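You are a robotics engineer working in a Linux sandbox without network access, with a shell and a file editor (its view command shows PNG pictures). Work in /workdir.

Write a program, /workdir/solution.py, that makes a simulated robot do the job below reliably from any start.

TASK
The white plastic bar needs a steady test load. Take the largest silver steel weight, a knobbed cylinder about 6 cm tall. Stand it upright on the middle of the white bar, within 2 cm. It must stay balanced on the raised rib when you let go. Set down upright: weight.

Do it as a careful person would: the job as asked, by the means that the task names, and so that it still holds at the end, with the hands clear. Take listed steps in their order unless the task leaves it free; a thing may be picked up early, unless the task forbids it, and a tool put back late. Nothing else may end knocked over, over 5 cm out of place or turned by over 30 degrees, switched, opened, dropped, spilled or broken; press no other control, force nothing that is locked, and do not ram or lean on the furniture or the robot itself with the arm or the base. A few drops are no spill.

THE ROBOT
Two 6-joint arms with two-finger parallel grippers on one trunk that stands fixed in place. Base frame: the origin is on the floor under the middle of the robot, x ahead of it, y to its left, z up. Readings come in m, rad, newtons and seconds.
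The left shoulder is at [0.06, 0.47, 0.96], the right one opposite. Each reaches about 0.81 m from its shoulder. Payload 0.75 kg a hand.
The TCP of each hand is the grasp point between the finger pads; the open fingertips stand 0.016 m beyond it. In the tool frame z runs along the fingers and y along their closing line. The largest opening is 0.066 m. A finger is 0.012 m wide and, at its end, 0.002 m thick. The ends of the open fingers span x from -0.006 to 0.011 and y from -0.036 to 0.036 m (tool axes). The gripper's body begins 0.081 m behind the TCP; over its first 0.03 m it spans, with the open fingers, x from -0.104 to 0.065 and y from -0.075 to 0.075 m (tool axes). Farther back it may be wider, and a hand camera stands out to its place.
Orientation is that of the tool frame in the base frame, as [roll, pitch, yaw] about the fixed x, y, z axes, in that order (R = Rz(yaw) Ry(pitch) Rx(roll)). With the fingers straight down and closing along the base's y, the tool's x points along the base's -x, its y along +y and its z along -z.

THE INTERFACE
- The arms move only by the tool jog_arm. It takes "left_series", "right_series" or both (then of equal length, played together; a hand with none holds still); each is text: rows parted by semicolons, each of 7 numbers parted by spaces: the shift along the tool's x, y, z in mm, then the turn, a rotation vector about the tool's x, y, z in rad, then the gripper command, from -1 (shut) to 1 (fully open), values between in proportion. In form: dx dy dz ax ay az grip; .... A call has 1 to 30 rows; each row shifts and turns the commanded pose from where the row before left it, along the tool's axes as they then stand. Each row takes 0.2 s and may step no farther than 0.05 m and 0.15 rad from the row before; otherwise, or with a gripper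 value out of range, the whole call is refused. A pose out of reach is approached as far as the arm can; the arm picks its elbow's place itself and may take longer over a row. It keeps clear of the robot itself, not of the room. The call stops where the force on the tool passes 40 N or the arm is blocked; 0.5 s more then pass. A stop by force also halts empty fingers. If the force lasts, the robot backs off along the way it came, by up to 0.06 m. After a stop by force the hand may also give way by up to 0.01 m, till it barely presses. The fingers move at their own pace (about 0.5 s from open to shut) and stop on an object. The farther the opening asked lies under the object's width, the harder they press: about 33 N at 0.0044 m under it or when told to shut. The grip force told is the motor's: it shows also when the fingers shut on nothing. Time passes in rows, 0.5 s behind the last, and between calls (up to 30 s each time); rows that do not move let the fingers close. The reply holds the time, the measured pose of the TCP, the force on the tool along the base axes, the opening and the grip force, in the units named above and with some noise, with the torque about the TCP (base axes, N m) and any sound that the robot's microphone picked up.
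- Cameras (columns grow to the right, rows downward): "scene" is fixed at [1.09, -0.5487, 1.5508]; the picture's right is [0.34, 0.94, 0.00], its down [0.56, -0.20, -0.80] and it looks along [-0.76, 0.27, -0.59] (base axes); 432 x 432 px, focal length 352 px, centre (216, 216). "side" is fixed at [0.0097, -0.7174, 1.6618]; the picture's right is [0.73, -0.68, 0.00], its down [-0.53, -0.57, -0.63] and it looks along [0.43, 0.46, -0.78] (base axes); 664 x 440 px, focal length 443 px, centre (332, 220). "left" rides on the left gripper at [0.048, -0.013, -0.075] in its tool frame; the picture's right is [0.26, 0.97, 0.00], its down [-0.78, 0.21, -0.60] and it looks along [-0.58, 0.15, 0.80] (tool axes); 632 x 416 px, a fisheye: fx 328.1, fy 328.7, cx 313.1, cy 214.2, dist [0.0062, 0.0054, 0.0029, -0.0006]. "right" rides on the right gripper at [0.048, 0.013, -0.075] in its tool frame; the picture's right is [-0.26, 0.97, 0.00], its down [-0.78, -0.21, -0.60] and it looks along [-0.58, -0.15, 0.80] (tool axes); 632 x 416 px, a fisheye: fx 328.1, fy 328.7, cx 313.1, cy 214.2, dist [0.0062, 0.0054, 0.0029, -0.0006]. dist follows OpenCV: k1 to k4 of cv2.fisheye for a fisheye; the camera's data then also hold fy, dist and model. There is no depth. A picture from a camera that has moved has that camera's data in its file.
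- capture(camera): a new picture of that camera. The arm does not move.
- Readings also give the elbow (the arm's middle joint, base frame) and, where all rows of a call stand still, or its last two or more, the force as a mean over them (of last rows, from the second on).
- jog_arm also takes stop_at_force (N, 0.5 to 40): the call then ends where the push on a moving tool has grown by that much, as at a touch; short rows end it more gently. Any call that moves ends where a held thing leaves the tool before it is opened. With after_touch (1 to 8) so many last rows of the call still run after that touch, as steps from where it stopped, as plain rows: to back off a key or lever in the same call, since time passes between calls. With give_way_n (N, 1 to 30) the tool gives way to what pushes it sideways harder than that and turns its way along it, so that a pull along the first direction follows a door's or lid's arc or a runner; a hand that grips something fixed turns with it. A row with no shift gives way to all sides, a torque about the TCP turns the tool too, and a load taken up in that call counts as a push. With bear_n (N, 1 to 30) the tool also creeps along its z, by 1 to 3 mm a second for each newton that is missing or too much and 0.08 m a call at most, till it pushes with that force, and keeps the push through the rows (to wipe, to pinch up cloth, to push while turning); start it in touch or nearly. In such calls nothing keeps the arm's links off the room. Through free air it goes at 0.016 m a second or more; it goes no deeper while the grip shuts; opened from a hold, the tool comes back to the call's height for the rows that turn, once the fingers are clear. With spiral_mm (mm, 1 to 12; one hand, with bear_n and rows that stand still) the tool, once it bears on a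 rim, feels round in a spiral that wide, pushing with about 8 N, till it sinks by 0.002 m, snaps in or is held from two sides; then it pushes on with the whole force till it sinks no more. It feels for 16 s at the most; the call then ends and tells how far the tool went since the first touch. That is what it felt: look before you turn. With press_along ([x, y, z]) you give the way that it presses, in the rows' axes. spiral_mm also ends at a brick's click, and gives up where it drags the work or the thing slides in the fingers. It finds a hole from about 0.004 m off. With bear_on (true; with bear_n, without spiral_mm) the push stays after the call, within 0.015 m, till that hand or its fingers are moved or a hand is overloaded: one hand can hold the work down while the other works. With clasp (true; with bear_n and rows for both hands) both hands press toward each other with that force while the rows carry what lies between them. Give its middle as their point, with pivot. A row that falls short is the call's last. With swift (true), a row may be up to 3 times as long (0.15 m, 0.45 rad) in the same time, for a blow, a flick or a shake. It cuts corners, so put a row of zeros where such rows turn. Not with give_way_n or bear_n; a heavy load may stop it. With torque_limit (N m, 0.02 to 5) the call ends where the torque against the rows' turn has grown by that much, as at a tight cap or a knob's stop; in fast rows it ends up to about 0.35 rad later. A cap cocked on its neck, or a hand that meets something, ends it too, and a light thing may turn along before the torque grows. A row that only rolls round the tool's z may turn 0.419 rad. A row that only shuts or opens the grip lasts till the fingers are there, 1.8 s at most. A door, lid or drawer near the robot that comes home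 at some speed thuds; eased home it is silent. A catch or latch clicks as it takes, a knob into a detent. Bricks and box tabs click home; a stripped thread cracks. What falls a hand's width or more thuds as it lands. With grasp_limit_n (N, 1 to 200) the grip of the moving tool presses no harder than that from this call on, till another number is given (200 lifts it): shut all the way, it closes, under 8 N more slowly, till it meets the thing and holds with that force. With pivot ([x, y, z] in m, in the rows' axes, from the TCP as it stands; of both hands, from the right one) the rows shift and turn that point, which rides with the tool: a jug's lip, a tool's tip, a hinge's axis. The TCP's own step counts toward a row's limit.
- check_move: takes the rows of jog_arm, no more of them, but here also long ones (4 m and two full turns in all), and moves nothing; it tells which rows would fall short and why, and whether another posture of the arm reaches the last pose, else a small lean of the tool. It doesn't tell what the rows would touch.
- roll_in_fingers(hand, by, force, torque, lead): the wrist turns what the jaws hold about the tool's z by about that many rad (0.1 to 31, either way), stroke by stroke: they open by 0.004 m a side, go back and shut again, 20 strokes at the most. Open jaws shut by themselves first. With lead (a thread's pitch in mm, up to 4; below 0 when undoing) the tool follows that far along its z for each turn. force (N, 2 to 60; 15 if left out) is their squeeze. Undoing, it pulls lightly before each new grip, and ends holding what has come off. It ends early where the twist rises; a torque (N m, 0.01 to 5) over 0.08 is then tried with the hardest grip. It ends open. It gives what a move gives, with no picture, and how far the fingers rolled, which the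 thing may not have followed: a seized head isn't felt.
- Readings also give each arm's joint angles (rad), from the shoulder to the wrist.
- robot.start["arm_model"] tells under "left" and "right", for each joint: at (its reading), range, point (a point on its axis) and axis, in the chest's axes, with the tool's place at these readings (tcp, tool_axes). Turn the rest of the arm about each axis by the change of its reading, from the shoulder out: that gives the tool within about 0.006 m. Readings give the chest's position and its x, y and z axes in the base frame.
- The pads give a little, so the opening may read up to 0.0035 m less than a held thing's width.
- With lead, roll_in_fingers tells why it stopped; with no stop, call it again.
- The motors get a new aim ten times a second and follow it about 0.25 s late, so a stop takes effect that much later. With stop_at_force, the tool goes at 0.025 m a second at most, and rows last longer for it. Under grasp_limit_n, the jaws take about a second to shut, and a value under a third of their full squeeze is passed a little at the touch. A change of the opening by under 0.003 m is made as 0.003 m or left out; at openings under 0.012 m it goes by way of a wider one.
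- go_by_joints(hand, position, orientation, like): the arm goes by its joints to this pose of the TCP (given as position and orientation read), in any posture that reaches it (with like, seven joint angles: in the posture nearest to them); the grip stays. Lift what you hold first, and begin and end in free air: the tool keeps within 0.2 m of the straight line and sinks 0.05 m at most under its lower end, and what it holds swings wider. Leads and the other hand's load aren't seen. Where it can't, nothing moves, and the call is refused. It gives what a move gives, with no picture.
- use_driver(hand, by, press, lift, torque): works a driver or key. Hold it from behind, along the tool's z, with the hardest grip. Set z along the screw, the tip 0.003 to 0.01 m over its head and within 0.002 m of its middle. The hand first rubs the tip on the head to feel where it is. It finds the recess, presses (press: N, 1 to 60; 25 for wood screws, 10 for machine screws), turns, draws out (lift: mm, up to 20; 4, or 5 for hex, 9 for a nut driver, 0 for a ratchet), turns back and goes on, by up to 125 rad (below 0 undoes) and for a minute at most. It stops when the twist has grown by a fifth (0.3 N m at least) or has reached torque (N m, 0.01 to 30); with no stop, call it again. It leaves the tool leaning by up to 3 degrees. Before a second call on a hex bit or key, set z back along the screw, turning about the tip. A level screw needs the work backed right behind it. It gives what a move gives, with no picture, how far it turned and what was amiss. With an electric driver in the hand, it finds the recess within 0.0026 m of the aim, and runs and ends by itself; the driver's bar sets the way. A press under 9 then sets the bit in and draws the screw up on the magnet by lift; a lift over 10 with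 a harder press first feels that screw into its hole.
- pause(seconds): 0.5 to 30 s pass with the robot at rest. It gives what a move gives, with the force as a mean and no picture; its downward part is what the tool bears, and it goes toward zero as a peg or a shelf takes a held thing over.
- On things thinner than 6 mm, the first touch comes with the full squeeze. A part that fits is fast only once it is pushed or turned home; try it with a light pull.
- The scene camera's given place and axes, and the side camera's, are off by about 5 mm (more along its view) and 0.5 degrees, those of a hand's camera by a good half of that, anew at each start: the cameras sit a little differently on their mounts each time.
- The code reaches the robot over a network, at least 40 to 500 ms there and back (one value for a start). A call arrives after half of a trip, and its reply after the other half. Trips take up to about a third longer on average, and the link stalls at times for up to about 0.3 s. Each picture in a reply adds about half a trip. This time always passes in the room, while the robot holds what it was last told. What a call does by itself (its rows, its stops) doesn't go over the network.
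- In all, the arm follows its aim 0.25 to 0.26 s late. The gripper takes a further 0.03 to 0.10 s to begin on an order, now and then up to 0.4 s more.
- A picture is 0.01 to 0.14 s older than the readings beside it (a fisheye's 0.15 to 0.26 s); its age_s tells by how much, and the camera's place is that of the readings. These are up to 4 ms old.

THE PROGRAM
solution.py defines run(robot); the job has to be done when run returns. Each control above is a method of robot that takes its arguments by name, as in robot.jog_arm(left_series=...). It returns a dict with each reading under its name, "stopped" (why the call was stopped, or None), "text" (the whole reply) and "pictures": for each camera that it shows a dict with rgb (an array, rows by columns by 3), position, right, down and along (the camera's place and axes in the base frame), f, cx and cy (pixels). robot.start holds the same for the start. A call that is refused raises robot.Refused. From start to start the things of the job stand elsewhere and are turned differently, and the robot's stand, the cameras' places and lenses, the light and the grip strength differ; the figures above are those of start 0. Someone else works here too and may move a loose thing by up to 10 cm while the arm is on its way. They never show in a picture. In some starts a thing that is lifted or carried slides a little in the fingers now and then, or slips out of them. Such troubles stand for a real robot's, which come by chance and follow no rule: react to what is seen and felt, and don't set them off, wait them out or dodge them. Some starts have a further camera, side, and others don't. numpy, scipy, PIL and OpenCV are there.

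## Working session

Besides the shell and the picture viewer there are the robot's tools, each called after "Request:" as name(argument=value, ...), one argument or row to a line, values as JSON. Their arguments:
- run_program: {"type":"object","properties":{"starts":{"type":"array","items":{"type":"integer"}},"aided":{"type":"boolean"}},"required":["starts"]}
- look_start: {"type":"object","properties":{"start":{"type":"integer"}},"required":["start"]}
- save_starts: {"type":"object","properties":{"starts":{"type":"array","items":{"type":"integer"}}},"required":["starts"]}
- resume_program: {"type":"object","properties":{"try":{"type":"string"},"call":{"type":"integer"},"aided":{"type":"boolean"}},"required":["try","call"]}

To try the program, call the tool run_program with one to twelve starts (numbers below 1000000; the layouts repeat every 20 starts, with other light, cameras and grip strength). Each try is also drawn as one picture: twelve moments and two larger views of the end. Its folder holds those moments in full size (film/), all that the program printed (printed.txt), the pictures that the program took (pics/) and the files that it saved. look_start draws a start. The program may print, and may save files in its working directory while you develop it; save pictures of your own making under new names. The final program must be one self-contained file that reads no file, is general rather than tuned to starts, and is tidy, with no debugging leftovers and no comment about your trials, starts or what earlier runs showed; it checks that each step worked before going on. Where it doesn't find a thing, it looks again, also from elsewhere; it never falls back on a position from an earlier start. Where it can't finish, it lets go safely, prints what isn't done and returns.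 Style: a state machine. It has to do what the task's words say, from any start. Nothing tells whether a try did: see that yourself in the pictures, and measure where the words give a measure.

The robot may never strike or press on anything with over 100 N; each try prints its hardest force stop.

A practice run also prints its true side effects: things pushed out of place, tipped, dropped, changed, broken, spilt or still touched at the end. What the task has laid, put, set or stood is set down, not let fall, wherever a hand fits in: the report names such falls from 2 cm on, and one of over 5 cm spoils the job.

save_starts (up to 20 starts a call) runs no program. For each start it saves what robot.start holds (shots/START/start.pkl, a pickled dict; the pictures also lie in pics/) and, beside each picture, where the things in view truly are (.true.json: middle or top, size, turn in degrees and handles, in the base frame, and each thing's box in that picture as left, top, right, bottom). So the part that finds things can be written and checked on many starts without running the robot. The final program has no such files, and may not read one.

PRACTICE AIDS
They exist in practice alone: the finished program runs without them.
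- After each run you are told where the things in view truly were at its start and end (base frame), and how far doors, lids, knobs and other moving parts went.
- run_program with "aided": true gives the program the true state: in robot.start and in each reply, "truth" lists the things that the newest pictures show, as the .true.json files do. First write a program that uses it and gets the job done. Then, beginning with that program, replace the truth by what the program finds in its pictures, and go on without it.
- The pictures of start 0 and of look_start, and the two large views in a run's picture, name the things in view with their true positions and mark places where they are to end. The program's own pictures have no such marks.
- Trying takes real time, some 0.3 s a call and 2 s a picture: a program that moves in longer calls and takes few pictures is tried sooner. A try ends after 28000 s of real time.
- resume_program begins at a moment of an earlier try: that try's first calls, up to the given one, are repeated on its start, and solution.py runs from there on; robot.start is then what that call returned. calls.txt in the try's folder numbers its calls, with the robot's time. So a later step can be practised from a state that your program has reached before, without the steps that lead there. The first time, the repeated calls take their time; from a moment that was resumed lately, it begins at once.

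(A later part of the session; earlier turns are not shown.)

```bash
cd /workdir && cat vis.py; cat build.sh; cat tail.py
```

```text
"""Stands the largest steel test weight upright on the middle of the white bar's rib.

Both things are found by fitting their outlines to the pictures. The arms are soft and their readings are
off, so every fine move is steered by what the hand's camera shows. The job itself is the state machine Job.
"""
import collections
import contextlib
import enum
import itertools

import cv2
import numpy as np
from scipy.spatial.transform import Rotation

UP = np.array([0.0, 0.0, 1.0])
BENCH_Z = 0.80                              # height of the bench top; the fits allow for some centimetres
WORK_AREA = ((0.20, 0.85), (-0.75, 0.75))   # x and y range in which things are sought


# ---------------------------------------------------------------- geometry

def unit(v):
    return v / np.maximum(np.linalg.norm(v, axis=-1, keepdims=True), 1e-12)


def apart(a, b):
    """The level distance between two points."""
    return float(np.linalg.norm((a - b)[:2]))


def wrapped(angle):
    return (angle + np.pi) % (2 * np.pi) - np.pi


def level(v):
    return v * [1.0, 1.0, 0.0]


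def turn(rotvec):
    return Rotation.from_rotvec(rotvec).as_matrix()


def rotvec_of(matrix):
    return Rotation.from_matrix(matrix).as_rotvec()


def angle_between(a, b):
    return float(np.arccos(np.clip(unit(a) @ unit(b), -1, 1)))


def swing(a, b):
    """The smallest rotation that takes direction a to direction b."""
    return turn(unit(np.cross(a, b)) * angle_between(a, b))


def ring(radius, z, count, phase=0.0):
    """Points on a level circle, and the circle's direction at each."""
    t = phase + np.arange(count) * 2 * np.pi / max(count, 1)
    return np.c_[radius * np.cos(t), radius * np.sin(t), np.full(count, z)], np.c_[-np.sin(t), np.cos(t), 0 * t]


def slab(start, way, low, high):
    """Where rays enter and leave the range from low to high."""
    way = np.where(np.abs(way) < 1e-9, 1e-9, way)
    a, b = (low - start) / way, (high - start) / way
    return np.minimum(a, b), np.maximum(a, b)


class Pose:
    """A frame: its origin p and its axes, the columns of R."""

    def __init__(self, p, R=None):
        self.p = np.array(p, float)
        self.R = np.eye(3) if R is None else np.array(R, float)

    @property
    def axis(self):
        return self.R[:, 2]

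    def out(self, points):
        return points @ self.R.T + self.p

    def into(self, points):
        return (points - self.p) @ self.R

    def __matmul__(self, other):
        return Pose(self.out(other.p), self.R @ other.R)

    def inverse(self):
        return Pose(-self.p @ self.R, self.R.T)

    def shifted(self, by):
        return Pose(self.p + by, self.R)

    def turned(self, matrix, about):
        return Pose(about + matrix @ (self.p - about), matrix @ self.R)


# ---------------------------------------------------------------- the two things
# Each has its origin in the middle of its underside and z upward.

class Weight:
    """The large knobbed cylinder."""

    RADIUS, HEIGHT = 0.019, 0.062
    SIZE, CONTRAST, MIDDLE = 0.038, 2.5, np.array([0.0, 0.0, 0.03])
    RIMS = ((0.019, 0.0005), (0.019, 0.047), (0.018, 0.048), (0.01025, 0.048),
            (0.0161, 0.0559), (0.0167, 0.0593))                                      # radius, height
    WALLS = ((0.019, 0.0005, 0.047), (0.01025, 0.048, 0.0559), (0.0163, 0.0559, 0.0593))  # radius, from, to
    SOLIDS = WALLS + ((0.018, 0.0, 0.048), (0.0117, 0.0593, 0.0607))
    TOP = np.vstack([ring(radius, 0.062, 8)[0] for radius in (0.005, 0.011)])
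    AROUND = np.vstack([ring(radius, 0.0, 20)[0] for radius in (0.028, 0.038)])
    BRIGHTER = 1.5

    @classmethod
    def lowest(cls, pose):
        """The height of its lowest point."""
        return pose.p[2] - cls.RADIUS * np.linalg.norm(level(pose.axis))

    @classmethod
    def hides(cls, points, eye, margin):
        way = eye - points
        a = (way[:, :2] ** 2).sum(1) + 1e-12
        b = (points[:, :2] * way[:, :2]).sum(1)
        hidden = np.zeros(len(points), bool)
        for radius, low, high in cls.SOLIDS:
            half = np.sqrt(np.maximum(b * b - a * ((points[:, :2] ** 2).sum(1) - (radius + margin) ** 2), 0))
            near, far = slab(points[:, 2], way[:, 2], low - margin, high + margin)
            hidden |= np.maximum(np.maximum(near, (-b - half) / a), 0) < np.minimum(far, (-b + half) / a)
        return hidden

    @classmethod
    def edges(cls, eye, spacing):
        facing = np.arctan2(eye[1], eye[0])
        parts = [ring(radius, z, int(2 * np.pi * radius / spacing), facing) for radius, z in cls.RIMS]
        for radius, low, high in cls.WALLS:
            limb = np.arccos(min(1.0, radius / max(np.hypot(eye[0], eye[1]), 1e-6)))
            z = np.arange(low + spacing / 2, high, spacing)[:, None]
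            for t in (facing - limb, facing + limb):
                parts.append((ring(radius, 0.0, 1, t)[0] + z * UP, np.tile(UP, (len(z), 1))))
        return np.vstack([p for p, _ in parts]), np.vstack([w for _, w in parts])

    @classmethod
    def colour_match(cls, view, pose, others):
        """Near 1 where the surface is plain grey, as steel that mirrors a grey room is."""
        skin = np.vstack([ring(cls.RADIUS, z, 16)[0] for z in (0.008, 0.018, 0.028, 0.038)] + [cls.TOP])
        colours = view.colours(cls, pose, skin, others)
        if len(colours) < 8:
            return 0.0
        tint = np.ptp(colours / view.cast, axis=1) / (colours.mean(1) + 25)
        return float(np.clip(1.6 - 4.0 * tint.mean(), 0, 1))


class FallenWeight(Weight):
    """The weight on its side, with x upward."""

    TOP = np.array([[0.019 * np.cos(t), 0.019 * np.sin(t), z] for t in (-0.5, 0.0, 0.5) for z in (0.01, 0.025, 0.04)])
    AROUND = ring(1.0, 1.0, 32)[0][:, ::-1] * [-0.019, 0.04, 0.055] + Weight.MIDDLE


class Bar:
    """The white bar: a plate on four black screws, with a rib along x."""

    HEIGHT, RIB_HALF_WIDTH = 0.037, 0.006
    SIZE, CONTRAST, MIDDLE = 0.068, 8.0, np.array([0.0, 0.0, 0.02])
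    SOLIDS = np.array([[[-0.0595, -0.03375, 0.0092], [0.0595, 0.03375, 0.0187]],
                       [[-0.0508, -RIB_HALF_WIDTH, 0.0187], [0.0508, RIB_HALF_WIDTH, HEIGHT]]])
    SCREWS = np.array([[i * 0.0543, j * 0.0285, 0.0187] for i in (-1, 1) for j in (-1, 1)])
    TOP = np.array([[x, y, z] for x in np.linspace(-0.046, 0.046, 9) for y, z in (
        (-0.029, 0.019), (-0.018, 0.019), (0.0, 0.037), (0.018, 0.019), (0.029, 0.019))])
    AROUND = ring(1.0, 0.0, 32)[0] * [0.092, 0.066, 0.0]
    BRIGHTER = 2.4

    @classmethod
    def distance(cls, pose, points):
        """From the bar to the nearest of these points."""
        points = pose.into(points).reshape(-1, 1, 3)
        return float(np.linalg.norm(points - np.clip(points, cls.SOLIDS[:, 0], cls.SOLIDS[:, 1]), axis=2).min())

    @classmethod
    def hides(cls, points, eye, margin):
        hidden = np.zeros(len(points), bool)
        for low, high in cls.SOLIDS:
            near, far = slab(points, eye - points, low - margin, high + margin)
            hidden |= np.maximum(near.max(1), 0) < far.min(1)
        return hidden

    @classmethod
    def edges(cls, eye, spacing):
        head, around = ring(0.002, 0.0, int(np.clip(0.025 / spacing, 2, 10)))
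        parts = [(screw + head, around) for screw in cls.SCREWS]
        for low, high in cls.SOLIDS:
            for axis in range(3):
                count = max(1, int((high[axis] - low[axis]) / spacing))
                along = low[axis] + (np.arange(count) + 0.5) / count * (high[axis] - low[axis])
                for one, other in ((low, low), (low, high), (high, low), (high, high)):
                    line = np.empty((count, 3))
                    line[:, axis], line[:, axis - 1], line[:, axis - 2] = along, one[axis - 1], other[axis - 2]
                    parts.append((line, np.tile(np.eye(3)[axis], (count, 1))))
        return np.vstack([p for p, _ in parts]), np.vstack([w for _, w in parts])

    @classmethod
    def colour_match(cls, view, pose, others):
        """Near 1 where the upper faces are white: all over, or in part if other things may shade them."""
        colours = view.colours(cls, pose, cls.TOP, others)
        if len(colours) < 3:
            return 0.0
        light = (colours / view.cast).min(1)
        white = np.mean(light > max(0.55 * np.percentile(light, 90), 100))
        return float(min(white * (5 if others else 1), 1.0))


# ---------------------------------------------------------------- pictures

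class View:
    """One picture with its camera."""

    PAD = 120

    def __init__(self, picture):
        self.rgb = picture["rgb"].astype(np.float32)
        axes = np.c_[picture["right"], picture["down"], picture["along"]]
        self.camera = Pose(picture["position"], Rotation.from_matrix(axes).as_matrix())
        self.focal = np.array([picture["f"], picture.get("fy", picture["f"])])
        self.centre = np.array([picture["cx"], picture["cy"]]) - 0.5
        self.dist = list(picture["dist"]) if picture.get("model") == "fisheye" else None
        self.on_hand = self.dist is not None    # only the hands carry fisheyes; their poses are less sure
        self.grey = cv2.GaussianBlur(self.rgb.mean(2), (0, 0), 0.6)
        usual = np.median(self.rgb[::4, ::4].reshape(-1, 3), axis=0) + 1
        self.cast = usual / usual.mean()
        self.free = np.zeros(self.grey.shape, np.uint8)
        self.free[3:-3, 3:-3] = 1
        self.fields = {}

    def mask_fingers(self, tool, opening):
        """Leaves out the pixels that the hand's own fingers cover."""
        for side in (-1, 1):
            tip, root = ([[x, side * (opening / 2 + y), z] for x in xs for y in (0.0005, thick)]
                         for xs, thick, z in (((-0.005, 0.007), 0.003, 0.016), ((-0.025, 0.02), 0.035, -0.05)))
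            sections = [np.array(tip) * (1 - t) + np.array(root) * t for t in np.linspace(0, 1, 6)]
            for pair in zip(sections, sections[1:]):
                pixels = np.round(self.project(tool.out(np.vstack(pair)))).astype(np.int32)
                cv2.fillConvexPoly(self.free, cv2.convexHull(pixels), 0)

    def project(self, points):
        q = self.camera.into(points)
        if self.dist is None:
            return q[..., :2] / np.maximum(q[..., 2:], 1e-3) * self.focal + self.centre
        off = np.maximum(np.hypot(q[..., 0], q[..., 1]), 1e-9)
        angle = np.minimum(np.arctan2(off, q[..., 2]), 1.6)
        bent = angle * np.polyval(self.dist[::-1] + [1.0], angle * angle)
        return q[..., :2] * (bent / off)[..., None] * self.focal + self.centre

    def rays(self, pixels):
        xy = (pixels - self.centre) / self.focal
        if self.dist is None:
            return unit(np.c_[xy, np.ones(len(xy))]) @ self.camera.R.T
        angle = bent = np.maximum(np.linalg.norm(xy, axis=1), 1e-9)
        for _ in range(5):
            angle = bent / np.polyval(self.dist[::-1] + [1.0], angle * angle)
        return np.c_[xy * (np.sin(angle) / bent)[:, None], np.cos(angle)] @ self.camera.R.T

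    def pixel_size(self, point):
        return max(np.linalg.norm(point - self.camera.p), 0.05) / self.focal[0]

    @staticmethod
    def sample(image, pixels, mode=cv2.INTER_LINEAR):
        shape = pixels.shape[:-1] + image.shape[2:]
        if not pixels.size:
            return np.zeros(shape, image.dtype)
        return cv2.remap(image, pixels.reshape(len(pixels), -1, 2).astype(np.float32), None, mode).reshape(shape)

    def sees(self, pixels):
        return self.sample(self.free, pixels, cv2.INTER_NEAREST) > 0

    def unhidden(self, model, pose, points, others):
        shown = ~model.hides(points, pose.into(self.camera.p), -0.0003)
        for other, place in others:
            shown &= ~other.hides(place.into(pose.out(points)), place.into(self.camera.p), 0.001)
        return shown

    def colours(self, model, pose, points, others):
        pixels = self.project(pose.out(points[self.unhidden(model, pose, points, others)]))
        return self.sample(self.rgb, pixels[self.sees(pixels)])

    def outline(self, model, pose, spacing=4.0, others=()):
        """The model's visible edge points, their pixels, and the direction across the edge at each."""
        points, ways = model.edges(pose.into(self.camera.p), spacing * self.pixel_size(pose.p))
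        shown = self.unhidden(model, pose, points, others)
        points, ways = pose.out(points[shown]), ways[shown] @ pose.R.T
        pixels = self.project(points)
        along = self.project(points + 1e-4 * ways) - pixels
        return points, pixels, unit(along[:, ::-1] * [-1, 1])

    def field(self, shrink, contrast):
        """The edge directions of the shrunk picture as doubled angles, so that their sign doesn't count."""
        if (shrink, contrast) not in self.fields:
            grey = cv2.GaussianBlur(self.grey, (0, 0), 0.5 * shrink)[::shrink, ::shrink]
            gx, gy = (cv2.Sobel(grey, cv2.CV_32F, *order, scale=1 / 8) for order in ((1, 0), (0, 1)))
            gain = self.free[::shrink, ::shrink] / (gx * gx + gy * gy + contrast ** 2)
            both = np.dstack([(gx * gx - gy * gy) * gain, 2 * gx * gy * gain])
            self.fields[shrink, contrast] = np.pad(both, ((self.PAD,) * 2, (self.PAD,) * 2, (0, 0)))
        return self.fields[shrink, contrast]

    def nearest_edges(self, pixels, normals, reach, length):
        """For each outline pixel: how far off the likeliest edge lies, and how clear it is (0 to 1)."""
        steps = np.arange(-np.ceil(2 * reach) - 2, np.ceil(2 * reach) + 2.1, 0.5)
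        across = pixels[:, None] + steps[:, None] * normals[:, None]
        along = (normals[:, ::-1] * [-1, 1])[:, None]
        profile = sum(self.sample(self.grey, across + k * along) for k in np.linspace(-length, length, 5)) / 5
        slope = np.abs(profile[:, 3:] - profile[:, :-3])
        before, here, after = slope[:, :-2], slope[:, 1:-1], slope[:, 2:]
        offset = steps[2:-3] + 0.25 + 0.25 * (after - before) / np.maximum(2 * here - before - after, 1e-3)
        clearness = here ** 2 / (here ** 2 + 12.0) * ((here >= before) & (here > after))
        merit = clearness * here ** 0.3 * np.exp(-0.5 * (offset / reach) ** 2)
        best = np.arange(len(pixels)), merit.argmax(1)
        return np.clip(offset[best], -3 * reach, 3 * reach), clearness[best]


# ---------------------------------------------------------------- finding things in a picture

class Match:
    """A pose of a model, how well the picture bears it out (0 to 1), and the share of it that is in view."""

    def __init__(self, pose, score=0.0, seen=0.0):
        self.pose, self.score, self.seen = pose, score, seen
        self.doubt = 0.005      # of its place, as far as the camera's own place is unsure


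def best_of(matches, fallback=None):
    return max(matches, key=lambda m: m.score, default=Match(fallback))


def shares(pixels, normals):
    """Weights for outline points such that edges which fall on each other in the picture count once."""
    between = pixels[:, None] - pixels
    across = (between * normals[:, None]).sum(2) ** 2
    along = (between ** 2).sum(2) - across
    return 1 / (np.exp(-across / 4.5 - along / 18) * (normals @ normals.T) ** 2 + 1e-9).sum(1)


def fit(view, model, pose, anchor, slack, others=()):
    """Pulls the model's outline onto the picture's edges. The pose is tied to anchor by slack (m, rad)."""
    stiffness = np.repeat(np.array(slack, float) ** -2, 3)
    length = np.clip(0.05 * model.SIZE / view.pixel_size(pose.p), 1.5, 3.0)
    for reach in (4, 3, 2, 2, 1.5, 1, 1):
        points, pixels, normals = view.outline(model, pose, others=others)
        seen = view.sees(pixels)
        if seen.sum() < 12:
            return Match(pose)
        points, pixels, normals = points[seen], pixels[seen], normals[seen]
        offset, clearness = view.nearest_edges(pixels, normals, reach, length)
        middle = pose.out(model.MIDDLE)
        motions = np.array([np.broadcast_to(a, points.shape) for a in np.eye(3)]
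                           + [np.cross(a, points - middle) for a in np.eye(3)])
        jacobian = ((view.project(points + 1e-5 * motions) - pixels) * normals).sum(2).T / 1e-5
        strayed = np.r_[middle - anchor.out(model.MIDDLE), rotvec_of(pose.R @ anchor.R.T)]
        step = np.zeros(6)
        for _ in range(4):
            trust = clearness / (1 + ((offset - jacobian @ step) / (0.6 * reach)) ** 2) ** 2
            step = np.linalg.solve(jacobian.T @ (jacobian * trust[:, None]) + np.diag(stiffness),
                                   jacobian.T @ (trust * offset) - stiffness * strayed)
        pose = pose.turned(turn(step[3:]), middle).shifted(step[:3])
    share = shares(pixels, normals)
    on_edges = np.sum(share * clearness * np.exp(-0.5 * ((offset - jacobian @ step) / 0.7) ** 2)) / (share.sum() + 3)
    return Match(pose, float(on_edges) * model.colour_match(view, pose, others), float(seen.mean()))


def slide(view, model, pose, reach, others=(), peaks=2):
    """Slides the model's outline over the picture by up to reach (m) and gives the best places."""
    pixel = view.pixel_size(pose.p)
    shrink = int(np.clip(round(model.SIZE / pixel / 35), 1, 6))
    span = int(np.clip(reach / pixel / shrink, 2, view.PAD // 2 - 1))
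    _, pixels, normals = view.outline(model, pose, 2.5 * shrink, others)
    field = view.field(shrink, model.CONTRAST)
    cells = np.round(pixels / shrink).astype(int) + view.PAD - span
    inside = ((cells >= 0) & (cells + 2 * span < field.shape[1::-1])).all(1)
    seen = view.sees(pixels)
    if seen.sum() < 8:
        return []
    cells, (nx, ny) = cells[inside], normals[inside].T
    windows = np.lib.stride_tricks.sliding_window_view(field, (2 * span + 1, 2 * span + 1), (0, 1))
    score = np.einsum("nk,nkij->ij", np.c_[nx * nx - ny * ny, 2 * nx * ny].astype(np.float32),
                      windows[cells[:, 1], cells[:, 0]]) / len(pixels)
    rows, columns = np.nonzero(score >= cv2.dilate(score, np.ones((3, 3))))
    middle = pixels[seen].mean(0)
    found = []
    for k in np.argsort(-score[rows, columns])[:peaks]:
        before, after = view.rays(np.array([middle, middle + shrink * (np.array([columns[k], rows[k]]) - span)]))
        moved = pose.turned(swing(before, after), view.camera.p)
        found.append(Match(Pose(moved.p, pose.R), float(score[rows[k], columns[k]])))
    return found


def distinct(matches, gap, count):
    """The best matches that lie some way apart from each other."""
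    kept = []
    for match in sorted(matches, key=lambda m: -m.score):
        if all(np.linalg.norm(match.pose.p - k.pose.p) + 0.05 * np.linalg.norm(match.pose.R - k.pose.R) > gap
               for k in kept):
            kept.append(match)
            if len(kept) == count:
                break
    return kept


def track(view, model, guess, reach, lean, others=()):
    """Finds a thing that is known to about reach (m) and lean (rad)."""
    middle = guess.out(model.MIDDLE)
    sight, depth = unit(middle - view.camera.p), np.linalg.norm(middle - view.camera.p)
    slack = (reach, lean)
    leans = [np.zeros(3)] + ([s * lean * a for a in np.eye(3) for s in (-1, 1)] if lean > 0.03 else [])
    depths = np.linspace(-reach, reach, 2 * int(np.ceil(reach / (0.04 * depth))) + 1)
    rough = [m for d in depths for r in leans
             for m in slide(view, model, guess.turned(turn(r), middle).shifted(d * sight), reach, others)]
    rough = [m for r in distinct(rough, 0.002, 8) for m in slide(view, model, r.pose, 0.0, others, 1)]
    best = best_of(fit(view, model, pose, guess, slack, others) for pose in [guess] + [m.pose for m in rough])
    dice = np.random.default_rng(0)
    for _ in range(8):
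        shaken = best.pose.turned(turn(dice.normal(0, min(lean, 0.03), 3)), best.pose.out(model.MIDDLE))
        shaken = shaken.shifted(dice.normal(0, 3 * view.pixel_size(middle), 3))
        best = best_of([best, fit(view, model, shaken, guess, slack, others)])
    return best


def bench_spots(view, step, z):
    """Points of a grid over the bench that the picture shows from above."""
    (x0, x1), (y0, y1) = WORK_AREA
    spots = np.array([[x, y, z] for x in np.arange(x0, x1, step) for y in np.arange(y0, y1, step)])
    pixels = view.project(spots + 0.03 * UP)
    height, width = view.grey.shape
    shown = ((pixels > 0) & (pixels < [width, height])).all(1)
    return spots[shown & (unit(view.camera.p - spots)[:, 2] > 0.2)]


def onto_level(view, model, pose, z):
    """The pose moved along the line of sight until its origin lies at height z."""
    sight = pose.out(model.MIDDLE) - view.camera.p
    return pose.shifted(sight * (z - pose.p[2]) / min(sight[2], -1e-3))


def bench_grey(view):
    """The brightness of the bare bench in this picture."""
    pixels = view.project(bench_spots(view, 0.02, BENCH_Z))
    greys = view.sample(view.grey, pixels[view.sees(pixels)])
    return float(np.median(greys if len(greys) else view.grey))


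def stands_out(view, model, pose, bench):
    """Near 1 for a thing that has bare bench around it and a top that is brighter than the bench."""
    around, top = (view.colours(model, pose, points, ()).mean(1) for points in (model.AROUND, model.TOP))
    if len(around) < 6 or len(top) < 3:
        return 0.0
    bare = np.mean((np.abs(around - np.median(around)) < 0.3 * bench) & (around < 1.9 * bench))
    brighter = np.percentile(top, 70) / max(np.median(around), 10)
    return float(np.clip(0.3 + bare, 0, 1) * np.clip(brighter / model.BRIGHTER, 0, 1))


def seek(view, model, seeds, reach, count=10):
    """Tries the model near each seed pose and gives the fitted matches, best first."""
    bench = bench_grey(view)
    rough = []
    for seed in seeds:
        for match in slide(view, model, seed, reach):
            match.pose = onto_level(view, model, match.pose, seed.p[2])
            if np.linalg.norm(match.pose.p - seed.p) < 1.5 * reach:
                match.score *= stands_out(view, model, match.pose, bench)
                rough.append(match)
    slack = (0.015, 0.07) if view.on_hand else (0.005, 0.015)
    fits = [fit(view, model, m.pose, m.pose, slack) for m in distinct(rough, 0.012, 2 * count)]
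    if view.on_hand:
        fits = [track(view, model, m.pose, 0.012, 0.06) for m in distinct(fits, 0.03, 3)]
    for match in fits:
        match.score *= stands_out(view, model, match.pose, bench)
        match.doubt = slack[0]
    return distinct([m for m in fits if m.seen > 0.5], 0.03, count)


def levels(view):
    """Heights at which the bench may seem to lie in this picture."""
    return [BENCH_Z - 0.018, BENCH_Z, BENCH_Z + 0.018] if view.on_hand else [BENCH_Z]


def seek_weight(view):
    return seek(view, Weight, [Pose(spot) for z in levels(view) for spot in bench_spots(view, 0.045, z)], 0.035)


def seek_fallen_weight(view, near):
    """Tries the weight on its side, turned every way, around the place where it was last seen."""
    turns = [turn(yaw * UP) @ turn([0.0, -np.pi / 2, 0.0]) for yaw in np.arange(16) * np.pi / 8]
    spots = [spot for z in levels(view) for spot in bench_spots(view, 0.05, z + Weight.RADIUS)]
    seeds = [Pose(spot - R @ Weight.MIDDLE, R) for spot in spots if apart(spot, near) < 0.25 for R in turns]
    return seek(view, FallenWeight, seeds, 0.035)


def seek_bar(view):
    """Tries the bar, turned every way, on each white patch of about its size."""
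    light = cv2.GaussianBlur((view.rgb / view.cast).min(2), (0, 0), 1.0)
    patches = []
    for white in (110, 150, 190):
        _, _, stats, middles = cv2.connectedComponentsWithStats((light > white).astype(np.uint8))
        for area, ray in zip(stats[1:, cv2.CC_STAT_AREA], view.rays(middles[1:])):
            if ray[2] < -0.2:
                spot = view.camera.p + ray * (BENCH_Z + 0.02 - view.camera.p[2]) / ray[2]
                size = area * view.pixel_size(spot) ** 2 / (0.008 * -ray[2] + 0.002)
                within = all(low < c < high for c, (low, high) in zip(spot, WORK_AREA))
                if within and 0.3 < size < 2.0 and all(np.linalg.norm(spot - p) > 0.015 for p in patches):
                    patches.append(spot)
    seeds = [onto_level(view, Bar, Pose(spot - Bar.MIDDLE, turn(yaw * UP)), z)
             for spot in patches for z in levels(view) for yaw in np.arange(18) * np.pi / 18]
    return seek(view, Bar, seeds, 0.025)
#!/bin/sh
cd /workdir; cat vis.py job.py > src.py
if [ "$1" = final ]; then cp src.py solution.py; elif [ -n "$1" ]; then cat src.py tail.py $1.py > solution.py; else cat src.py tail.py > solution.py; fi
python3 -c "import solution"


# ==== practice logging
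import pickle as _pk, time as _tm
_T=[];_P=[];_S={}
def _o(*a): _T.append(' '.join(map(str,a)))
def _mm(v): return (np.asarray(v)*1000).round(1).tolist()
class _Robot:
    def __init__(s,r): s.r=r; s.start=r.start; s.Refused=r.Refused; s.truth(r.start)
    def truth(s,rep):
        for t in rep.get('truth') or []:
            if t['name']=='500 g test weight': _S['w']=np.array(t['centre']);_S['t']=t.get('tilt')
            if t['name']=='white bar': _S['b']=np.array(t['centre']);_S['y']=t.get('yaw')
    def capture(s,camera):
        rep=s.r.capture(camera=camera); s.truth(rep); _S['n']=_S.get('n',0)+1
        _P.append(dict(cam=camera,pic=rep['pictures'][camera],truth=rep.get('truth'),calls=[]))
        _o('  pic',len(_P)-1,camera,'call',_S['n'],*(['TRUE w',_S['w'],'tilt',_S['t'],'w-seat',((_S['w']-_S['b'])*1000-[0,0,50]).round().tolist(),'bar',_S['b'],_S['y']] if rep.get('truth') else []))
        return rep
    def __getattr__(s,n):
        f=getattr(s.r,n)
        def g(**k):
            rep=f(**k); _S['n']=_S.get('n',0)+1; _S['rep']=rep
            for l in rep.get('text','').split('\n'):
                if 'reach' in l or 'sound' in l or 'heard' in l or 'stopped' in l or 'thud' in l: _o('  !!',l)
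            return rep
        return g
def _wrap(owner,name,after):
    f=owner[name] if isinstance(owner,dict) else getattr(owner,name)
    def g(*a,**k):
        r=None
        try:
            r=f(*a,**k); return r
        finally: after(r,*a,**k)
    if isinstance(owner,dict): owner[name]=g
    else: setattr(owner,name,g)
def _moved(r,a,goal,*x):
    rep=_S['rep']; s,b=a.stretch(a.reading),a.joints[5]
    _o('  move',a.side[0],'t',rep['clock'],'at',a.reading.p.round(3).tolist(),'miss',_mm(a.reading.p-goal.p),'lead',_mm(a.aim.p-a.reading.p),'rot',np.degrees(rotvec_of(a.pose.R@goal.R.T)).round(1).tolist(),'st %.3f bend %.0f'%(s,np.degrees(b)),'F',np.round(rep[a.side+'_contact_force']).tolist(),'w',a.opening,'j',np.round(rep[a.side+'_joint angles'][4:],2).tolist())
_wrap(Arm,'move',_moved)
_J=[]
def _played(r,a,poses):
    rep=_S['rep']; _J.append(dict(side=a.side,aim=(a.aim.p,a.aim.R),read=(a.reading.p,a.reading.R),q=a.joints,F=rep[a.side+'_contact_force'],M=rep[a.side+'_ft_torque'],holds=a.holds,n=len(poses),path=[(p.p,p.R) for p in poses],stopped=rep['stopped']))
_wrap(Arm,'play',_played)
_wrap(Arm,'set_grip',lambda r,a,o:_o('  grip',round(o,4),'->',a.opening,_S['rep'][a.side+'_grip_force']))
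def _looked(v,a):
    _P[-1].update(camera=(v.camera.p,v.camera.R),tool=(a.pose.p,a.pose.R),opening=a.opening); v.n=len(_P)-1
_wrap(Arm,'look',_looked)
def _tracked(m,view,model,guess,reach,lean,others=()):
    if _S.get('seek'): return
    _o('    track',model.__name__,'reach %.3f lean %.2f score %.2f seen %.2f'%(reach,lean,m.score,m.seen),'shift',_mm(m.pose.p-guess.p),'turn %.1f'%np.degrees(angle_between(m.pose.axis,guess.axis)))
    if hasattr(view,'n'): _P[view.n]['calls'].append((model.__name__,(guess.p,guess.R),reach,lean,(m.pose.p,m.pose.R),m.score))
_wrap(globals(),'track',_tracked)
def _seekwrap(f):
    def g(view,model,*a,**k):
        _S['seek']=1; r=f(view,model,*a,**k); _S['seek']=0
        _o('    seek',model.__name__,[(round(m.score,2),m.pose.p.round(3).tolist()) for m in r[:3]]); return r
    return g
seek=_seekwrap(seek)
def _barseen(r,j,view):
    if r: _o('    rel',_mm(j.bar.into(j.weight.out(Weight.MIDDLE))-[0,0,.067]),'tilt %.1f'%np.degrees(angle_between(j.weight.axis,UP)),'trim',np.degrees(rotvec_of(j.arm.trim)).round(1).tolist())
_wrap(Job,'see_bar',_barseen)
_wrap(Job,'see_held_weight',lambda r,j,v:r and _o('    held',_mm(j.held.out(0.035*UP)),'axis',j.held.axis.round(3).tolist()))
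_SEQ=[]
def _state(r,j,n=None):
    _SEQ.append(n); x=''
    if n=='plan' and isinstance(j.stance,Righting): s=j.stance; x='%s lean %.0f roll %.1f flip %d yaw %.0f spot %s'%(j.arm.side,np.degrees(s.lean),s.roll,s.flip,np.degrees(s.yaw),s.spot.round(3)); _SEQ[-1]+='(%s lean%.0f)'%(j.arm.side[0],np.degrees(s.lean))
    elif n=='plan': x='%s pitch %.0f swerve %.0f stop %s'%(j.arm.side,np.degrees(j.stance.pitch),np.degrees(j.stance.swerve),None if j.stopover is None else j.stopover.round(3)); _SEQ[-1]+='(%s%.0f/%.0f%s)'%(j.arm.side[0],np.degrees(j.stance.pitch),np.degrees(j.stance.swerve),'' if j.stopover is None else ' relay')
    _o('STATE',n,'->',r,x)
for _s in State:
    if hasattr(Job,_s.name.lower()) : _wrap(Job,_s.name.lower(),lambda r,j,n=_s.name.lower():_state(r,j,n))
def run(robot):
    try: Job(_Robot(robot)).run()
    finally:
        open('out.txt','w').write('\n'.join(_T)); _pk.dump(_P,open('log.pkl','wb')); _pk.dump(dict(J=_J,model=robot.start['arm_model'],chest=(robot.start['chest position'],robot.start['chest axes'])),open('joints.pkl','wb')); print(' '.join(_SEQ))
```

```bash
cd /workdir && sed -n 305,465p job.py
```

```text
    relays = [(np.inf, None, np.inf, None)]
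    for spot in bar.p + np.vstack([ring(radius, 0.0, 36)[0] for radius in (0.12, 0.15)]):
        if apart(spot, start) < apart(bar.p, start) and is_bare(views, spot, 0.05):
            stance, there = best_stance(arms, start, spot, bar)
            strain = max(there, best_stance(arms, spot, bar.out(Bar.HEIGHT * UP), bar)[1])
            relays.append((max(strain, 0.47) + 0.1 * (apart(spot, start) + apart(spot, bar.p)), stance, strain, spot))
    return min(relays, key=lambda relay: relay[0])[1:]


class Righting:
    """A way to take the fallen weight to a spot near the shoulder.

    A hand that leans well over the knob stands it up there. Any other lays it down crosswise, so that the
    next grasp can lean that way.
    """

    def __init__(self, arm, lean, roll, flip, spot=None, yaw=0.0):
        self.arm, self.lean, self.roll, self.flip, self.spot, self.yaw = arm, lean, roll, flip, spot, yaw
        self.stands_up = lean > 0.6

    def grasp(self, weight):
        across = unit(np.cross(UP, weight.axis))
        down = np.c_[np.cross(UP, across) * self.flip, across * self.flip, -UP]
        leaning = turn(self.roll * weight.axis) @ turn(self.lean * across) @ down
        return Pose(weight.out(Weight.MIDDLE) + (0.004 + 0.01 * abs(self.roll)) * UP, leaning)

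    def turning(self, weight):
        """The rotation that the weight is to make on its way to the spot."""
        rising = swing(weight.axis, UP) if self.stands_up else settling(weight)
        return turn(self.arm.sweep(weight.p, self.spot) + self.yaw * UP) @ rising

    def tools(self, weight):
        """The poses in which the weight is taken and, if the spot is chosen, in which it is left."""
        grasp = self.grasp(weight)
        if self.spot is None:
            return [grasp]
        height = Weight.MIDDLE[2] if self.stands_up else Weight.RADIUS + 0.004
        return [grasp, Pose(self.spot + height * UP, self.turning(weight) @ grasp.R)]

    def strain(self, weight, bar):
        grasp, *onward = self.tools(weight)
        if onward:
            lengthwise = abs(self.turning(weight) @ weight.axis @ self.arm.outward(self.spot))
            if lengthwise > 0.5 or not clears_bench(onward[0], bar):
                return np.inf
            lifted = [Pose(np.r_[pose.p[:2], bar.p[2] + TURNING_HEIGHT], pose.R) for pose in (grasp, onward[0])]
            onward += self.arm.path(*lifted, 0.05, 0.2)
        return strain_of(self.arm, grasp, onward, bar)

    def cost(self, weight, bar, views):
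        """Low for an easy reach, a short way and bare bench under the low parts of the gripper."""
        tools = self.tools(weight)
        heels = [heel for tool in tools for heel in tool.out(HEELS) if heel[2] < bar.p[2] + 0.08]
        unsure = sum(not is_bare(views, np.r_[heel[:2], bar.p[2]], 0.05) for heel in heels)
        return (max(self.strain(weight, bar), EASY_STRETCH) + 0.025 * unsure + 0.04 * (not self.stands_up)
                + 0.03 * abs(self.roll) + 0.005 * abs(self.yaw) + 0.05 * apart(tools[0].p, tools[-1].p))


def best_righting(arms, weight, bar, views):
    """The easiest way to deal with a fallen weight, and its strain."""
    choices = itertools.product(arms, np.radians(range(-50, 51, 10)), (0.0, -0.2, 0.2), (1, -1))
    grasps = [way for way in itertools.starmap(Righting, choices) if abs(way.lean) + abs(way.roll) < MOST_LEAN]
    ways = []
    for first in sorted(grasps, key=lambda way: way.cost(weight, bar, views))[:6]:
        spots = [first.arm.place(bearing, reach, bar.p[2])
                 for reach in (0.33, 0.38, 0.43) for bearing in np.arange(-1.2, 1.3, 0.15)]
        spots = [spot for spot in spots if apart(spot, bar.p) > 0.18 and is_bare(views, spot, 0.06)]
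        ways += [Righting(first.arm, first.lean, first.roll, first.flip, spot, yaw)
                 for spot in sorted(spots, key=lambda spot: apart(spot, weight.p))[:8]
                 for yaw in np.radians(range(-120, 121, 30))]
    best = min(ways, key=lambda way: way.cost(weight, bar, views), default=None)
    return best, np.inf if best is None else best.strain(weight, bar)


# ---------------------------------------------------------------- the job

class State(enum.Enum):
    SURVEY = "find the weight and the bar"
    PLAN = "choose an arm"
    APPROACH = "bring the fingers round the weight"
    GRASP = "grip the weight"
    CARRY = "carry the weight"
    ALIGN = "bring the weight over the bar"
    LOWER = "lower the weight onto the rib"
    RELEASE = "let go of the weight"
    CHECK = "see that the weight stays on the rib"
    TURN_UP = "turn the fallen weight"
    PUT_BACK = "take the weight away from the bar"
    SET_ASIDE = "set the weight down on the bench"
    RECOVER = "get the hand clear"
    DONE = "done"
    GIVE_UP = "give up"


class Job:
    """The state machine: each state is the method of its name, which gives the next state."""

    VISITS = 16     # to any one state, at the most

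    def __init__(self, robot):
        self.robot = robot
        self.arms = [Arm(robot, "left"), Arm(robot, "right")]
        self.fixed_cameras = [name for name in robot.start["pictures"] if name not in ("left", "right")]
        self.stance = Stance(self.arms[0])
        self.weight = self.bar = None
        self.held = None            # the weight's pose in the tool frame
        self.origin = None          # the weight's pose before it was picked up
        self.stopover = None        # where the weight is left for the other arm
        self.weight_doubt = self.bar_doubt = FIRST_DOUBT
        self.setbacks = 0           # since the weight was picked up

    @property
    def arm(self):
        return self.stance.arm

    @property
    def seat(self):
        return self.bar.out(Bar.HEIGHT * UP)

    @property
    def clearance(self):
        """Of the weight over the bench."""
        return Weight.lowest(self.weight) - Weight.lowest(self.origin)

    @property
    def grips_body(self):
        return self.arm.holds and -0.0045 < self.arm.opening - 2 * Weight.RADIUS < 0.002

    def run(self):
        state, visits = State.SURVEY, collections.Counter()
        while state not in (State.DONE, State.GIVE_UP):
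            visits[state] += 1
            if visits[state] > self.VISITS:
                print(f"Tried too often to {state.value}.")
                break
            try:
                state = getattr(self, state.name.lower())()
            except (Hindered, self.robot.Refused) as reason:
                print(f"Hindered while trying to {state.value}: {reason}")
                state = State.RECOVER
        self.finish(state is State.DONE)

    def finish(self, done):
        """Leaves nothing in the fingers and the hand clear, and says how things stand."""
        for step in (self.put_back, self.set_aside, self.set_aside):
            with contextlib.suppress(Hindered, self.robot.Refused):
                if self.arm.holds:
                    step()
        with contextlib.suppress(Hindered, self.robot.Refused):
            if not self.arm.holds:
                self.park(self.arm)
        print("The weight stands on the middle of the rib." if done else "Not done: the weight is not on the rib.")

    # -------- seeing

    def fixed_views(self):
        return [View(self.robot.capture(camera=name)["pictures"][name]) for name in self.fixed_cameras]

    def all_views(self):
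        return self.fixed_views() + [arm.look() for arm in self.arms]
```

```bash
cd /workdir && ls; python3 lg.py 025_start402 | cut -c1-220 | head -150
```

```text
a.py
b.py
build.sh
c1.py
c2.py
c3.py
c4.py
c5.py
cal.pkl
d1.py
d2.py
dev.py
e1.py
e2.py
e3.py
ends.py
fits.pkl
fs.py
fz.py
jf.py
jl.pkl
jl.py
job.py
job_v1.py
job_v2.py
job_v3.py
job_v4.py
job_v5.py
job_v6.py
knock.py
lg.py
mont.py
ov.py
p1.py
p2.py
p3.py
p4.py
p5.py
pics
runs
sh.py
shots
show.sh
solution.py
src.py
start0
t1.py
t2.py
t3.py
tail.py
test_gbj.py
v
vis.py
vis_v1.py
vis_v2.py
vis_v3.py
0  | p0c1scene
1  | p1c2side
2  | p2c3
3  | p3c4
4   seek Bar [(0.8,[0.455,0.092,0.798]),(0.38,[0.551,-0.299,0.801])
5   seek Bar [(0.87,[0.452,0.075,0.803]),(0.62,[0.557,0.742,0.8])
6   seek Bar [(0.85,[0.454,0.087,0.802]),(0.22,[0.188,0.352,0.779])
7   seek Bar [(0.49,[0.427,0.067,0.784]),(0.24,[0.438,0.046,0.801])
8   seek Weight [(0.59,[0.437,-0.105,0.799]),(0.33,[0.201,-0.076,0.801])
9   seek Weight [(0.65,[0.431,-0.122,0.799]),(0.38,[0.194,0.337,0.802])
10   seek Weight [(0.4,[0.811,0.045,0.817]),(0.37,[0.747,0.086,0.817])
11   seek Weight [(0.58,[0.427,-0.133,0.794]),(0.32,[0.64,-0.257,0.798])
12 STATE survey -> State.PLAN
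13  | p4c5scene
14  | p5c6side
15  | p6c7
16  | p7c8
17 l [0.363,0.471,1.076] miss[3,1,-4] lead[-3,-1,4] rot[-1,1,-0] F[13,-0,2]
18 STATE plan -> State.APPROACH right pitch 35 swerve 0 stop [ 0.393 -0.021  0.8  ]
19 grip 0.066 -> 0.0659 0.0
20 r [0.376,-0.169,0.994] miss[0,2,-6] lead[-0,-2,6] rot[-1,1,0] F[9,11,3]
21 r [0.376,-0.171,0.916] miss[0,0,13] lead[-1,-2,-6] rot[1,-1,0] F[2,1,7] | p8c13 W.68~15 W.33~28 W.68~28 W.68~12 W.33~18
22 r [0.371,-0.176,0.895] miss[2,-1,0] lead[-3,-1,-6] rot[1,-0,-1] F[1,-2,3] | p9c15 W.67~3
23 r [0.401,-0.146,0.878] miss[-5,-2,-4] lead[2,1,-2] rot[-1,0,0] F[-9,-10,-1] | p10c17 W.65~2
24 r [0.407,-0.144,0.882] miss[-1,1,-0] lead[3,0,-2] rot[-0,-0,0] F[-10,-8,-1] | p11c19 W.67~0
25 r [0.418,-0.137,0.857] miss[-0,-1,-0] lead[3,1,-2] rot[-0,0,0] F[-9,-9,3] | p12c21 W.65~1
26 r [0.426,-0.131,0.84] miss[1,-1,1] lead[2,2,-3] rot[-0,-0,-0] F[-8,-8,5] | p13c23 W.65~1
27 r [0.432,-0.125,0.828] miss[-0,1,0] lead[2,1,-3] rot[-0,-0,-0] F[-9,-9,5] | p14c25 W.66~0
28 STATE approach -> State.GRASP
29 grip 0.0 -> 0.0374 33.4 | p15c27 W.61~1 h[2,-1,0]
30 STATE grasp -> State.CARRY
31 r [0.432,-0.126,0.842] miss[-1,-1,-5] lead[6,6,25] rot[-0,0,-0] F[-0,-0,-15] | p16c29 W.67~0 h[2,-0,0]
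32 r [0.394,-0.023,0.845] miss[2,-2,2] lead[1,6,6] rot[0,-0,-0] F[-11,-16,-3] | p17c31 W.69~0 h[2,-1,0]
33 STATE carry -> State.SET_ASIDE
34 r [0.393,-0.022,0.837] miss[-0,0,0] lead[1,5,5] rot[-0,0,0] F[-8,-12,-1]
35 r [0.394,-0.022,0.834] miss[0,0,1] lead[1,5,4] rot[-0,0,-0] F[-6,-9,1]
36 r [0.394,-0.021,0.83] miss[1,1,0] lead[1,4,4] rot[-0,-0,-0] F[-4,-8,1]
37 r [0.394,-0.02,0.828] miss[0,1,2] lead[0,3,2] rot[0,-0,0] F[-3,-3,2]
38 r [0.395,-0.02,0.828] miss[0,0,4] lead[0,3,-2] rot[0,-0,0] F[-8,-13,6]
39 r [0.396,-0.018,0.828] miss[2,2,4] lead[-2,1,-6] rot[0,-1,0] F[-8,-15,7]
40 grip 0.066 -> 0.0659 0.1
41 r [0.393,-0.022,0.827] miss[-3,-5,-22] lead[2,5,19] rot[-2,1,0] F[-1,-2,-9]
42 r [0.396,-0.018,0.855] miss[2,4,6] lead[-1,1,13] rot[0,-0,-0] F[10,15,-6]
43 r [0.37,-0.054,0.888] miss[2,1,3] lead[-2,-0,10] rot[0,-0,-0] F[8,11,-6] | p18c42 W.73~4 W.73~9 W.73~8 W.73~12 W.73~12
44 STATE set_aside -> State.PLAN
45 r [0.368,-0.056,0.979] miss[-2,-1,-5] lead[-1,1,16] rot[-1,0,0] F[-1,-2,-9]
46 r [0.361,-0.468,1.088] miss[2,2,8] lead[-1,-1,7] rot[1,-1,-0] F[4,2,-4]
47 STATE plan -> State.APPROACH left pitch 50 swerve 20 stop None
48 grip 0.066 -> 0.0659 0.0
49 l [0.306,0.046,1.008] miss[-0,1,8] lead[-1,-2,-7] rot[-1,-1,1] F[-0,2,5]
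50 l [0.305,0.04,0.897] miss[-1,-5,1] lead[-0,3,-8] rot[-0,-1,-0] F[-1,-2,7] | p19c48 W.64~9 W.64~16 W.64~13 W.64~12 W.64~16
51 l [0.354,0.011,0.886] miss[-2,2,-3] lead[2,1,-5] rot[1,0,-0] F[-6,8,4] | p20c50 W.65~1
52 l [0.372,-0.001,0.863] miss[0,2,0] lead[1,-1,-5] rot[0,0,-0] F[-7,10,5] | p21c52 W.68~1
53 l [0.38,-0.011,0.846] miss[-0,-1,-0] lead[2,0,-5] rot[-0,0,0] F[-6,12,6] | p22c54 W.65~0
54 l [0.389,-0.015,0.835] miss[0,1,0] lead[1,-1,-5] rot[0,0,0] F[-8,11,6] | p23c56 W.59~0
55 STATE approach -> State.GRASP
56 grip 0.0 -> 0.0372 32.6 | p24c58 W.53~1 h[0,-2,-0]
57 STATE grasp -> State.CARRY
58 !! stopped in row 9 (left hand): the held thing left the tool; the commanded pose is now the measured one
59 l [0.39,-0.018,0.904] miss[1,-2,6] lead[0,0,0] rot[-1,-0,-0] F[0,-0,1]
60 STATE carry -> None
61 l [0.388,-0.016,0.91] miss[-2,2,-19] lead[2,-2,19] rot[2,1,-0] F[2,0,-9]
62 l [0.39,-0.016,0.93] miss[2,-1,2] lead[0,-1,17] rot[-0,-0,0] F[5,-6,-8]
63 grip 0.066 -> 0.0659 0.0
64 l [0.388,-0.018,0.953] miss[-2,-2,-3] lead[2,0,19] rot[0,0,-0] F[1,-2,-8]
65 l [0.343,0.017,0.991] miss[3,-1,9] lead[-1,1,10] rot[-1,-1,-0] F[7,-15,-2]
66 l [0.225,0.221,1.084] miss[-2,-0,4] lead[1,2,6] rot[-0,0,0] F[1,-2,-7]
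67 STATE recover -> State.SURVEY
68  | p25c66scene
69  | p26c67side
70  | p27c68
71  | p28c69
72   seek Bar [(0.75,[0.455,0.092,0.799]),(0.46,[0.572,-0.275,0.8])
73   seek Bar [(0.84,[0.452,0.075,0.803]),(0.62,[0.557,0.742,0.801])
74   seek Bar [(0.74,[0.458,0.097,0.803]),(0.3,[0.592,0.366,0.804])
75   seek Bar [(0.56,[0.617,-0.581,0.8]),(0.45,[0.547,-0.396,0.827])
76   seek Weight [(0.66,[0.395,0.001,0.799]),(0.31,[0.534,-0.223,0.799])
77   seek Weight [(0.72,[0.39,-0.014,0.799]),(0.37,[0.535,0.28,0.8])
78   seek Weight [(0.6,[0.403,0.003,0.8]),(0.42,[0.53,-0.439,0.798])
79   seek Weight [(0.38,[0.795,-0.469,0.821]),(0.37,[0.787,-0.417,0.821])
80 STATE survey -> State.PLAN
81 STATE plan -> State.APPROACH left pitch 45 swerve -12 stop None
82 grip 0.066 -> 0.0659 0.0
83 l [0.354,0.084,1.01] miss[0,-0,10] lead[0,2,-8] rot[-1,-1,-0] F[1,-2,7]
84 l [0.355,0.085,0.904] miss[0,0,-0] lead[-0,2,-8] rot[0,-0,0] F[-2,1,4] | p29c73 W.66~11 W.33~17 W.66~24 W.66~14 W.66~30
85 l [0.369,0.028,0.883] miss[-0,3,-3] lead[0,-1,-5] rot[0,0,1] F[-8,10,3] | p30c75 W.70~1
86 l [0.375,0.008,0.862] miss[-1,-0,-0] lead[1,-1,-5] rot[-0,1,-0] F[-7,10,7] | p31c77 W.65~0
87 l [0.38,-0.003,0.846] miss[-0,-1,1] lead[1,-0,-6] rot[-0,-0,-0] F[-7,9,6] | p32c79 W.64~0
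88 l [0.384,-0.011,0.832] miss[1,2,-1] lead[0,-2,-6] rot[0,-0,-0] F[-8,11,6] | p33c81 W.60~0
89 STATE approach -> State.GRASP
90 grip 0.0 -> 0.0372 32.9 | p34c83 W.59~1 h[-1,-2,0]
91 STATE grasp -> State.CARRY
92 !! stopped in row 9 (left hand): the held thing left the tool; the commanded pose is now the measured one
93 l [0.387,-0.015,0.9] miss[2,-3,5] lead[0,0,0] rot[-0,-0,0] F[0,-2,1]
94 STATE carry -> None
95 l [0.384,-0.012,0.906] miss[-2,3,-19] lead[2,-3,19] rot[1,1,0] F[-1,-0,-9]
96 l [0.386,-0.013,0.926] miss[1,-1,2] lead[1,-2,17] rot[-0,-0,-0] F[3,-4,-9]
97 grip 0.066 -> 0.0659 0.1
98 l [0.386,-0.012,0.949] miss[0,1,-2] lead[0,-2,18] rot[0,0,0] F[-1,-1,-10]
99 l [0.365,0.036,0.986] miss[1,-4,7] lead[-0,2,11] rot[-1,-0,-0] F[10,-15,-3]
100 l [0.226,0.223,1.086] miss[-1,2,6] lead[1,0,5] rot[-0,-0,0] F[1,-1,-8]
101 STATE recover -> State.SURVEY
102  | p35c91scene
103  | p36c92side
104  | p37c93
105  | p38c94
106   seek Bar [(0.75,[0.455,0.092,0.799]),(0.46,[0.572,-0.275,0.8])
107   seek Bar [(0.85,[0.452,0.075,0.803]),(0.62,[0.557,0.743,0.8])
108   seek Bar [(0.75,[0.458,0.097,0.803]),(0.32,[0.588,0.364,0.807])
109   seek Bar [(0.58,[0.62,-0.583,0.796]),(0.49,[0.548,-0.401,0.826])
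110   seek Weight [(0.63,[0.392,0.002,0.799]),(0.36,[0.534,-0.223,0.798])
111   seek Weight [(0.73,[0.386,-0.013,0.8]),(0.36,[0.535,0.28,0.8])
112   seek Weight [(0.57,[0.4,0.001,0.798]),(0.49,[0.422,-0.023,0.77])
113   seek Weight [(0.39,[0.784,-0.417,0.824]),(0.33,[0.821,-0.468,0.802])
114 STATE survey -> State.PLAN
115 STATE plan -> State.APPROACH left pitch 45 swerve -12 stop None
116 grip 0.066 -> 0.0659 0.0
117 l [0.35,0.085,1.01] miss[-1,1,10] lead[3,-1,-9] rot[-1,-1,-0] F[0,-0,7]
118 l [0.354,0.082,0.904] miss[4,-3,-1] lead[-1,2,-8] rot[-0,0,0] F[1,-1,4] | p39c98 W.70~11 W.29~49 W.70~30 W.70~21 W.70~36
119 l [0.366,0.03,0.883] miss[1,4,-3] lead[-1,-2,-5] rot[1,-0,0] F[-8,8,4] | p40c100 W.71~1
120 l [0.367,0.026,0.886] miss[1,1,-1] lead[-2,-2,-4] rot[0,0,0] F[-9,10,3] | p41c102 W.70~1
121 l [0.371,0.008,0.862] miss[-1,-0,0] lead[-1,-2,-5] rot[0,0,-0] F[-8,10,4] | p42c104 W.67~0
122 l [0.376,-0.002,0.844] miss[-1,0,-0] lead[-1,-2,-4] rot[0,0,-0] F[-8,10,6] | p43c106 W.65~0
123 l [0.379,-0.013,0.833] miss[-1,-1,0] lead[0,-2,-4] rot[0,0,-0] F[-7,9,7] | p44c108 W.59~1
124 STATE approach -> State.GRASP
125 grip 0.0 -> 0.0371 32.8 | p45c110 W.58~4 h[1,-3,-1]
126 STATE grasp -> State.CARRY
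127 !! stopped in row 9 (left hand): the held thing left the tool; the commanded pose is now the measured one
128 l [0.382,-0.014,0.899] miss[2,-1,2] lead[0,0,0] rot[-0,-1,0] F[1,-1,2]
129 STATE carry -> None
130 l [0.38,-0.011,0.905] miss[-2,3,-18] lead[2,-3,18] rot[1,1,-0] F[1,-2,-10]
131 l [0.381,-0.012,0.924] miss[1,-1,0] lead[1,-2,18] rot[-0,0,0] F[2,-6,-7]
132 grip 0.066 -> 0.0659 0.1
133 l [0.382,-0.012,0.947] miss[0,1,-1] lead[-0,-2,18] rot[1,0,-0] F[0,-0,-10]
134 l [0.361,0.037,0.986] miss[1,-4,8] lead[-1,2,10] rot[-1,-0,0] F[10,-12,-4]
135 l [0.224,0.22,1.082] miss[-1,1,2] lead[0,1,8] rot[-0,-0,-0] F[2,-1,-8]
136 STATE recover -> State.SURVEY
137  | p46c118scene
138  | p47c119side
139  | p48c120
140  | p49c121
141   seek Bar [(0.76,[0.455,0.092,0.799]),(0.42,[0.572,-0.275,0.8])
142   seek Bar [(0.85,[0.452,0.075,0.803]),(0.61,[0.557,0.742,0.801])
143   seek Bar [(0.73,[0.459,0.096,0.803]),(0.36,[0.601,-0.276,0.819])
144   s
145   seek Weight [(0.64,[0.388,0.003,0.799]),(0.37,[0.534,-0.222,0.798])
146   seek Weight [(0.74,[0.382,-0.012,0.8]),(0.35,[0.535,0.28,0.8])
147   seek Weight [(0.61,[0.395,0.004,0.8]),(0.43,[0.509,-0.401,0.814])
148   seek Weight [(0.39,[0.782,-0.417,0.825]),(0.36,[0.505,-0.42,0.842])
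149 STATE survey -> State.PLAN
```

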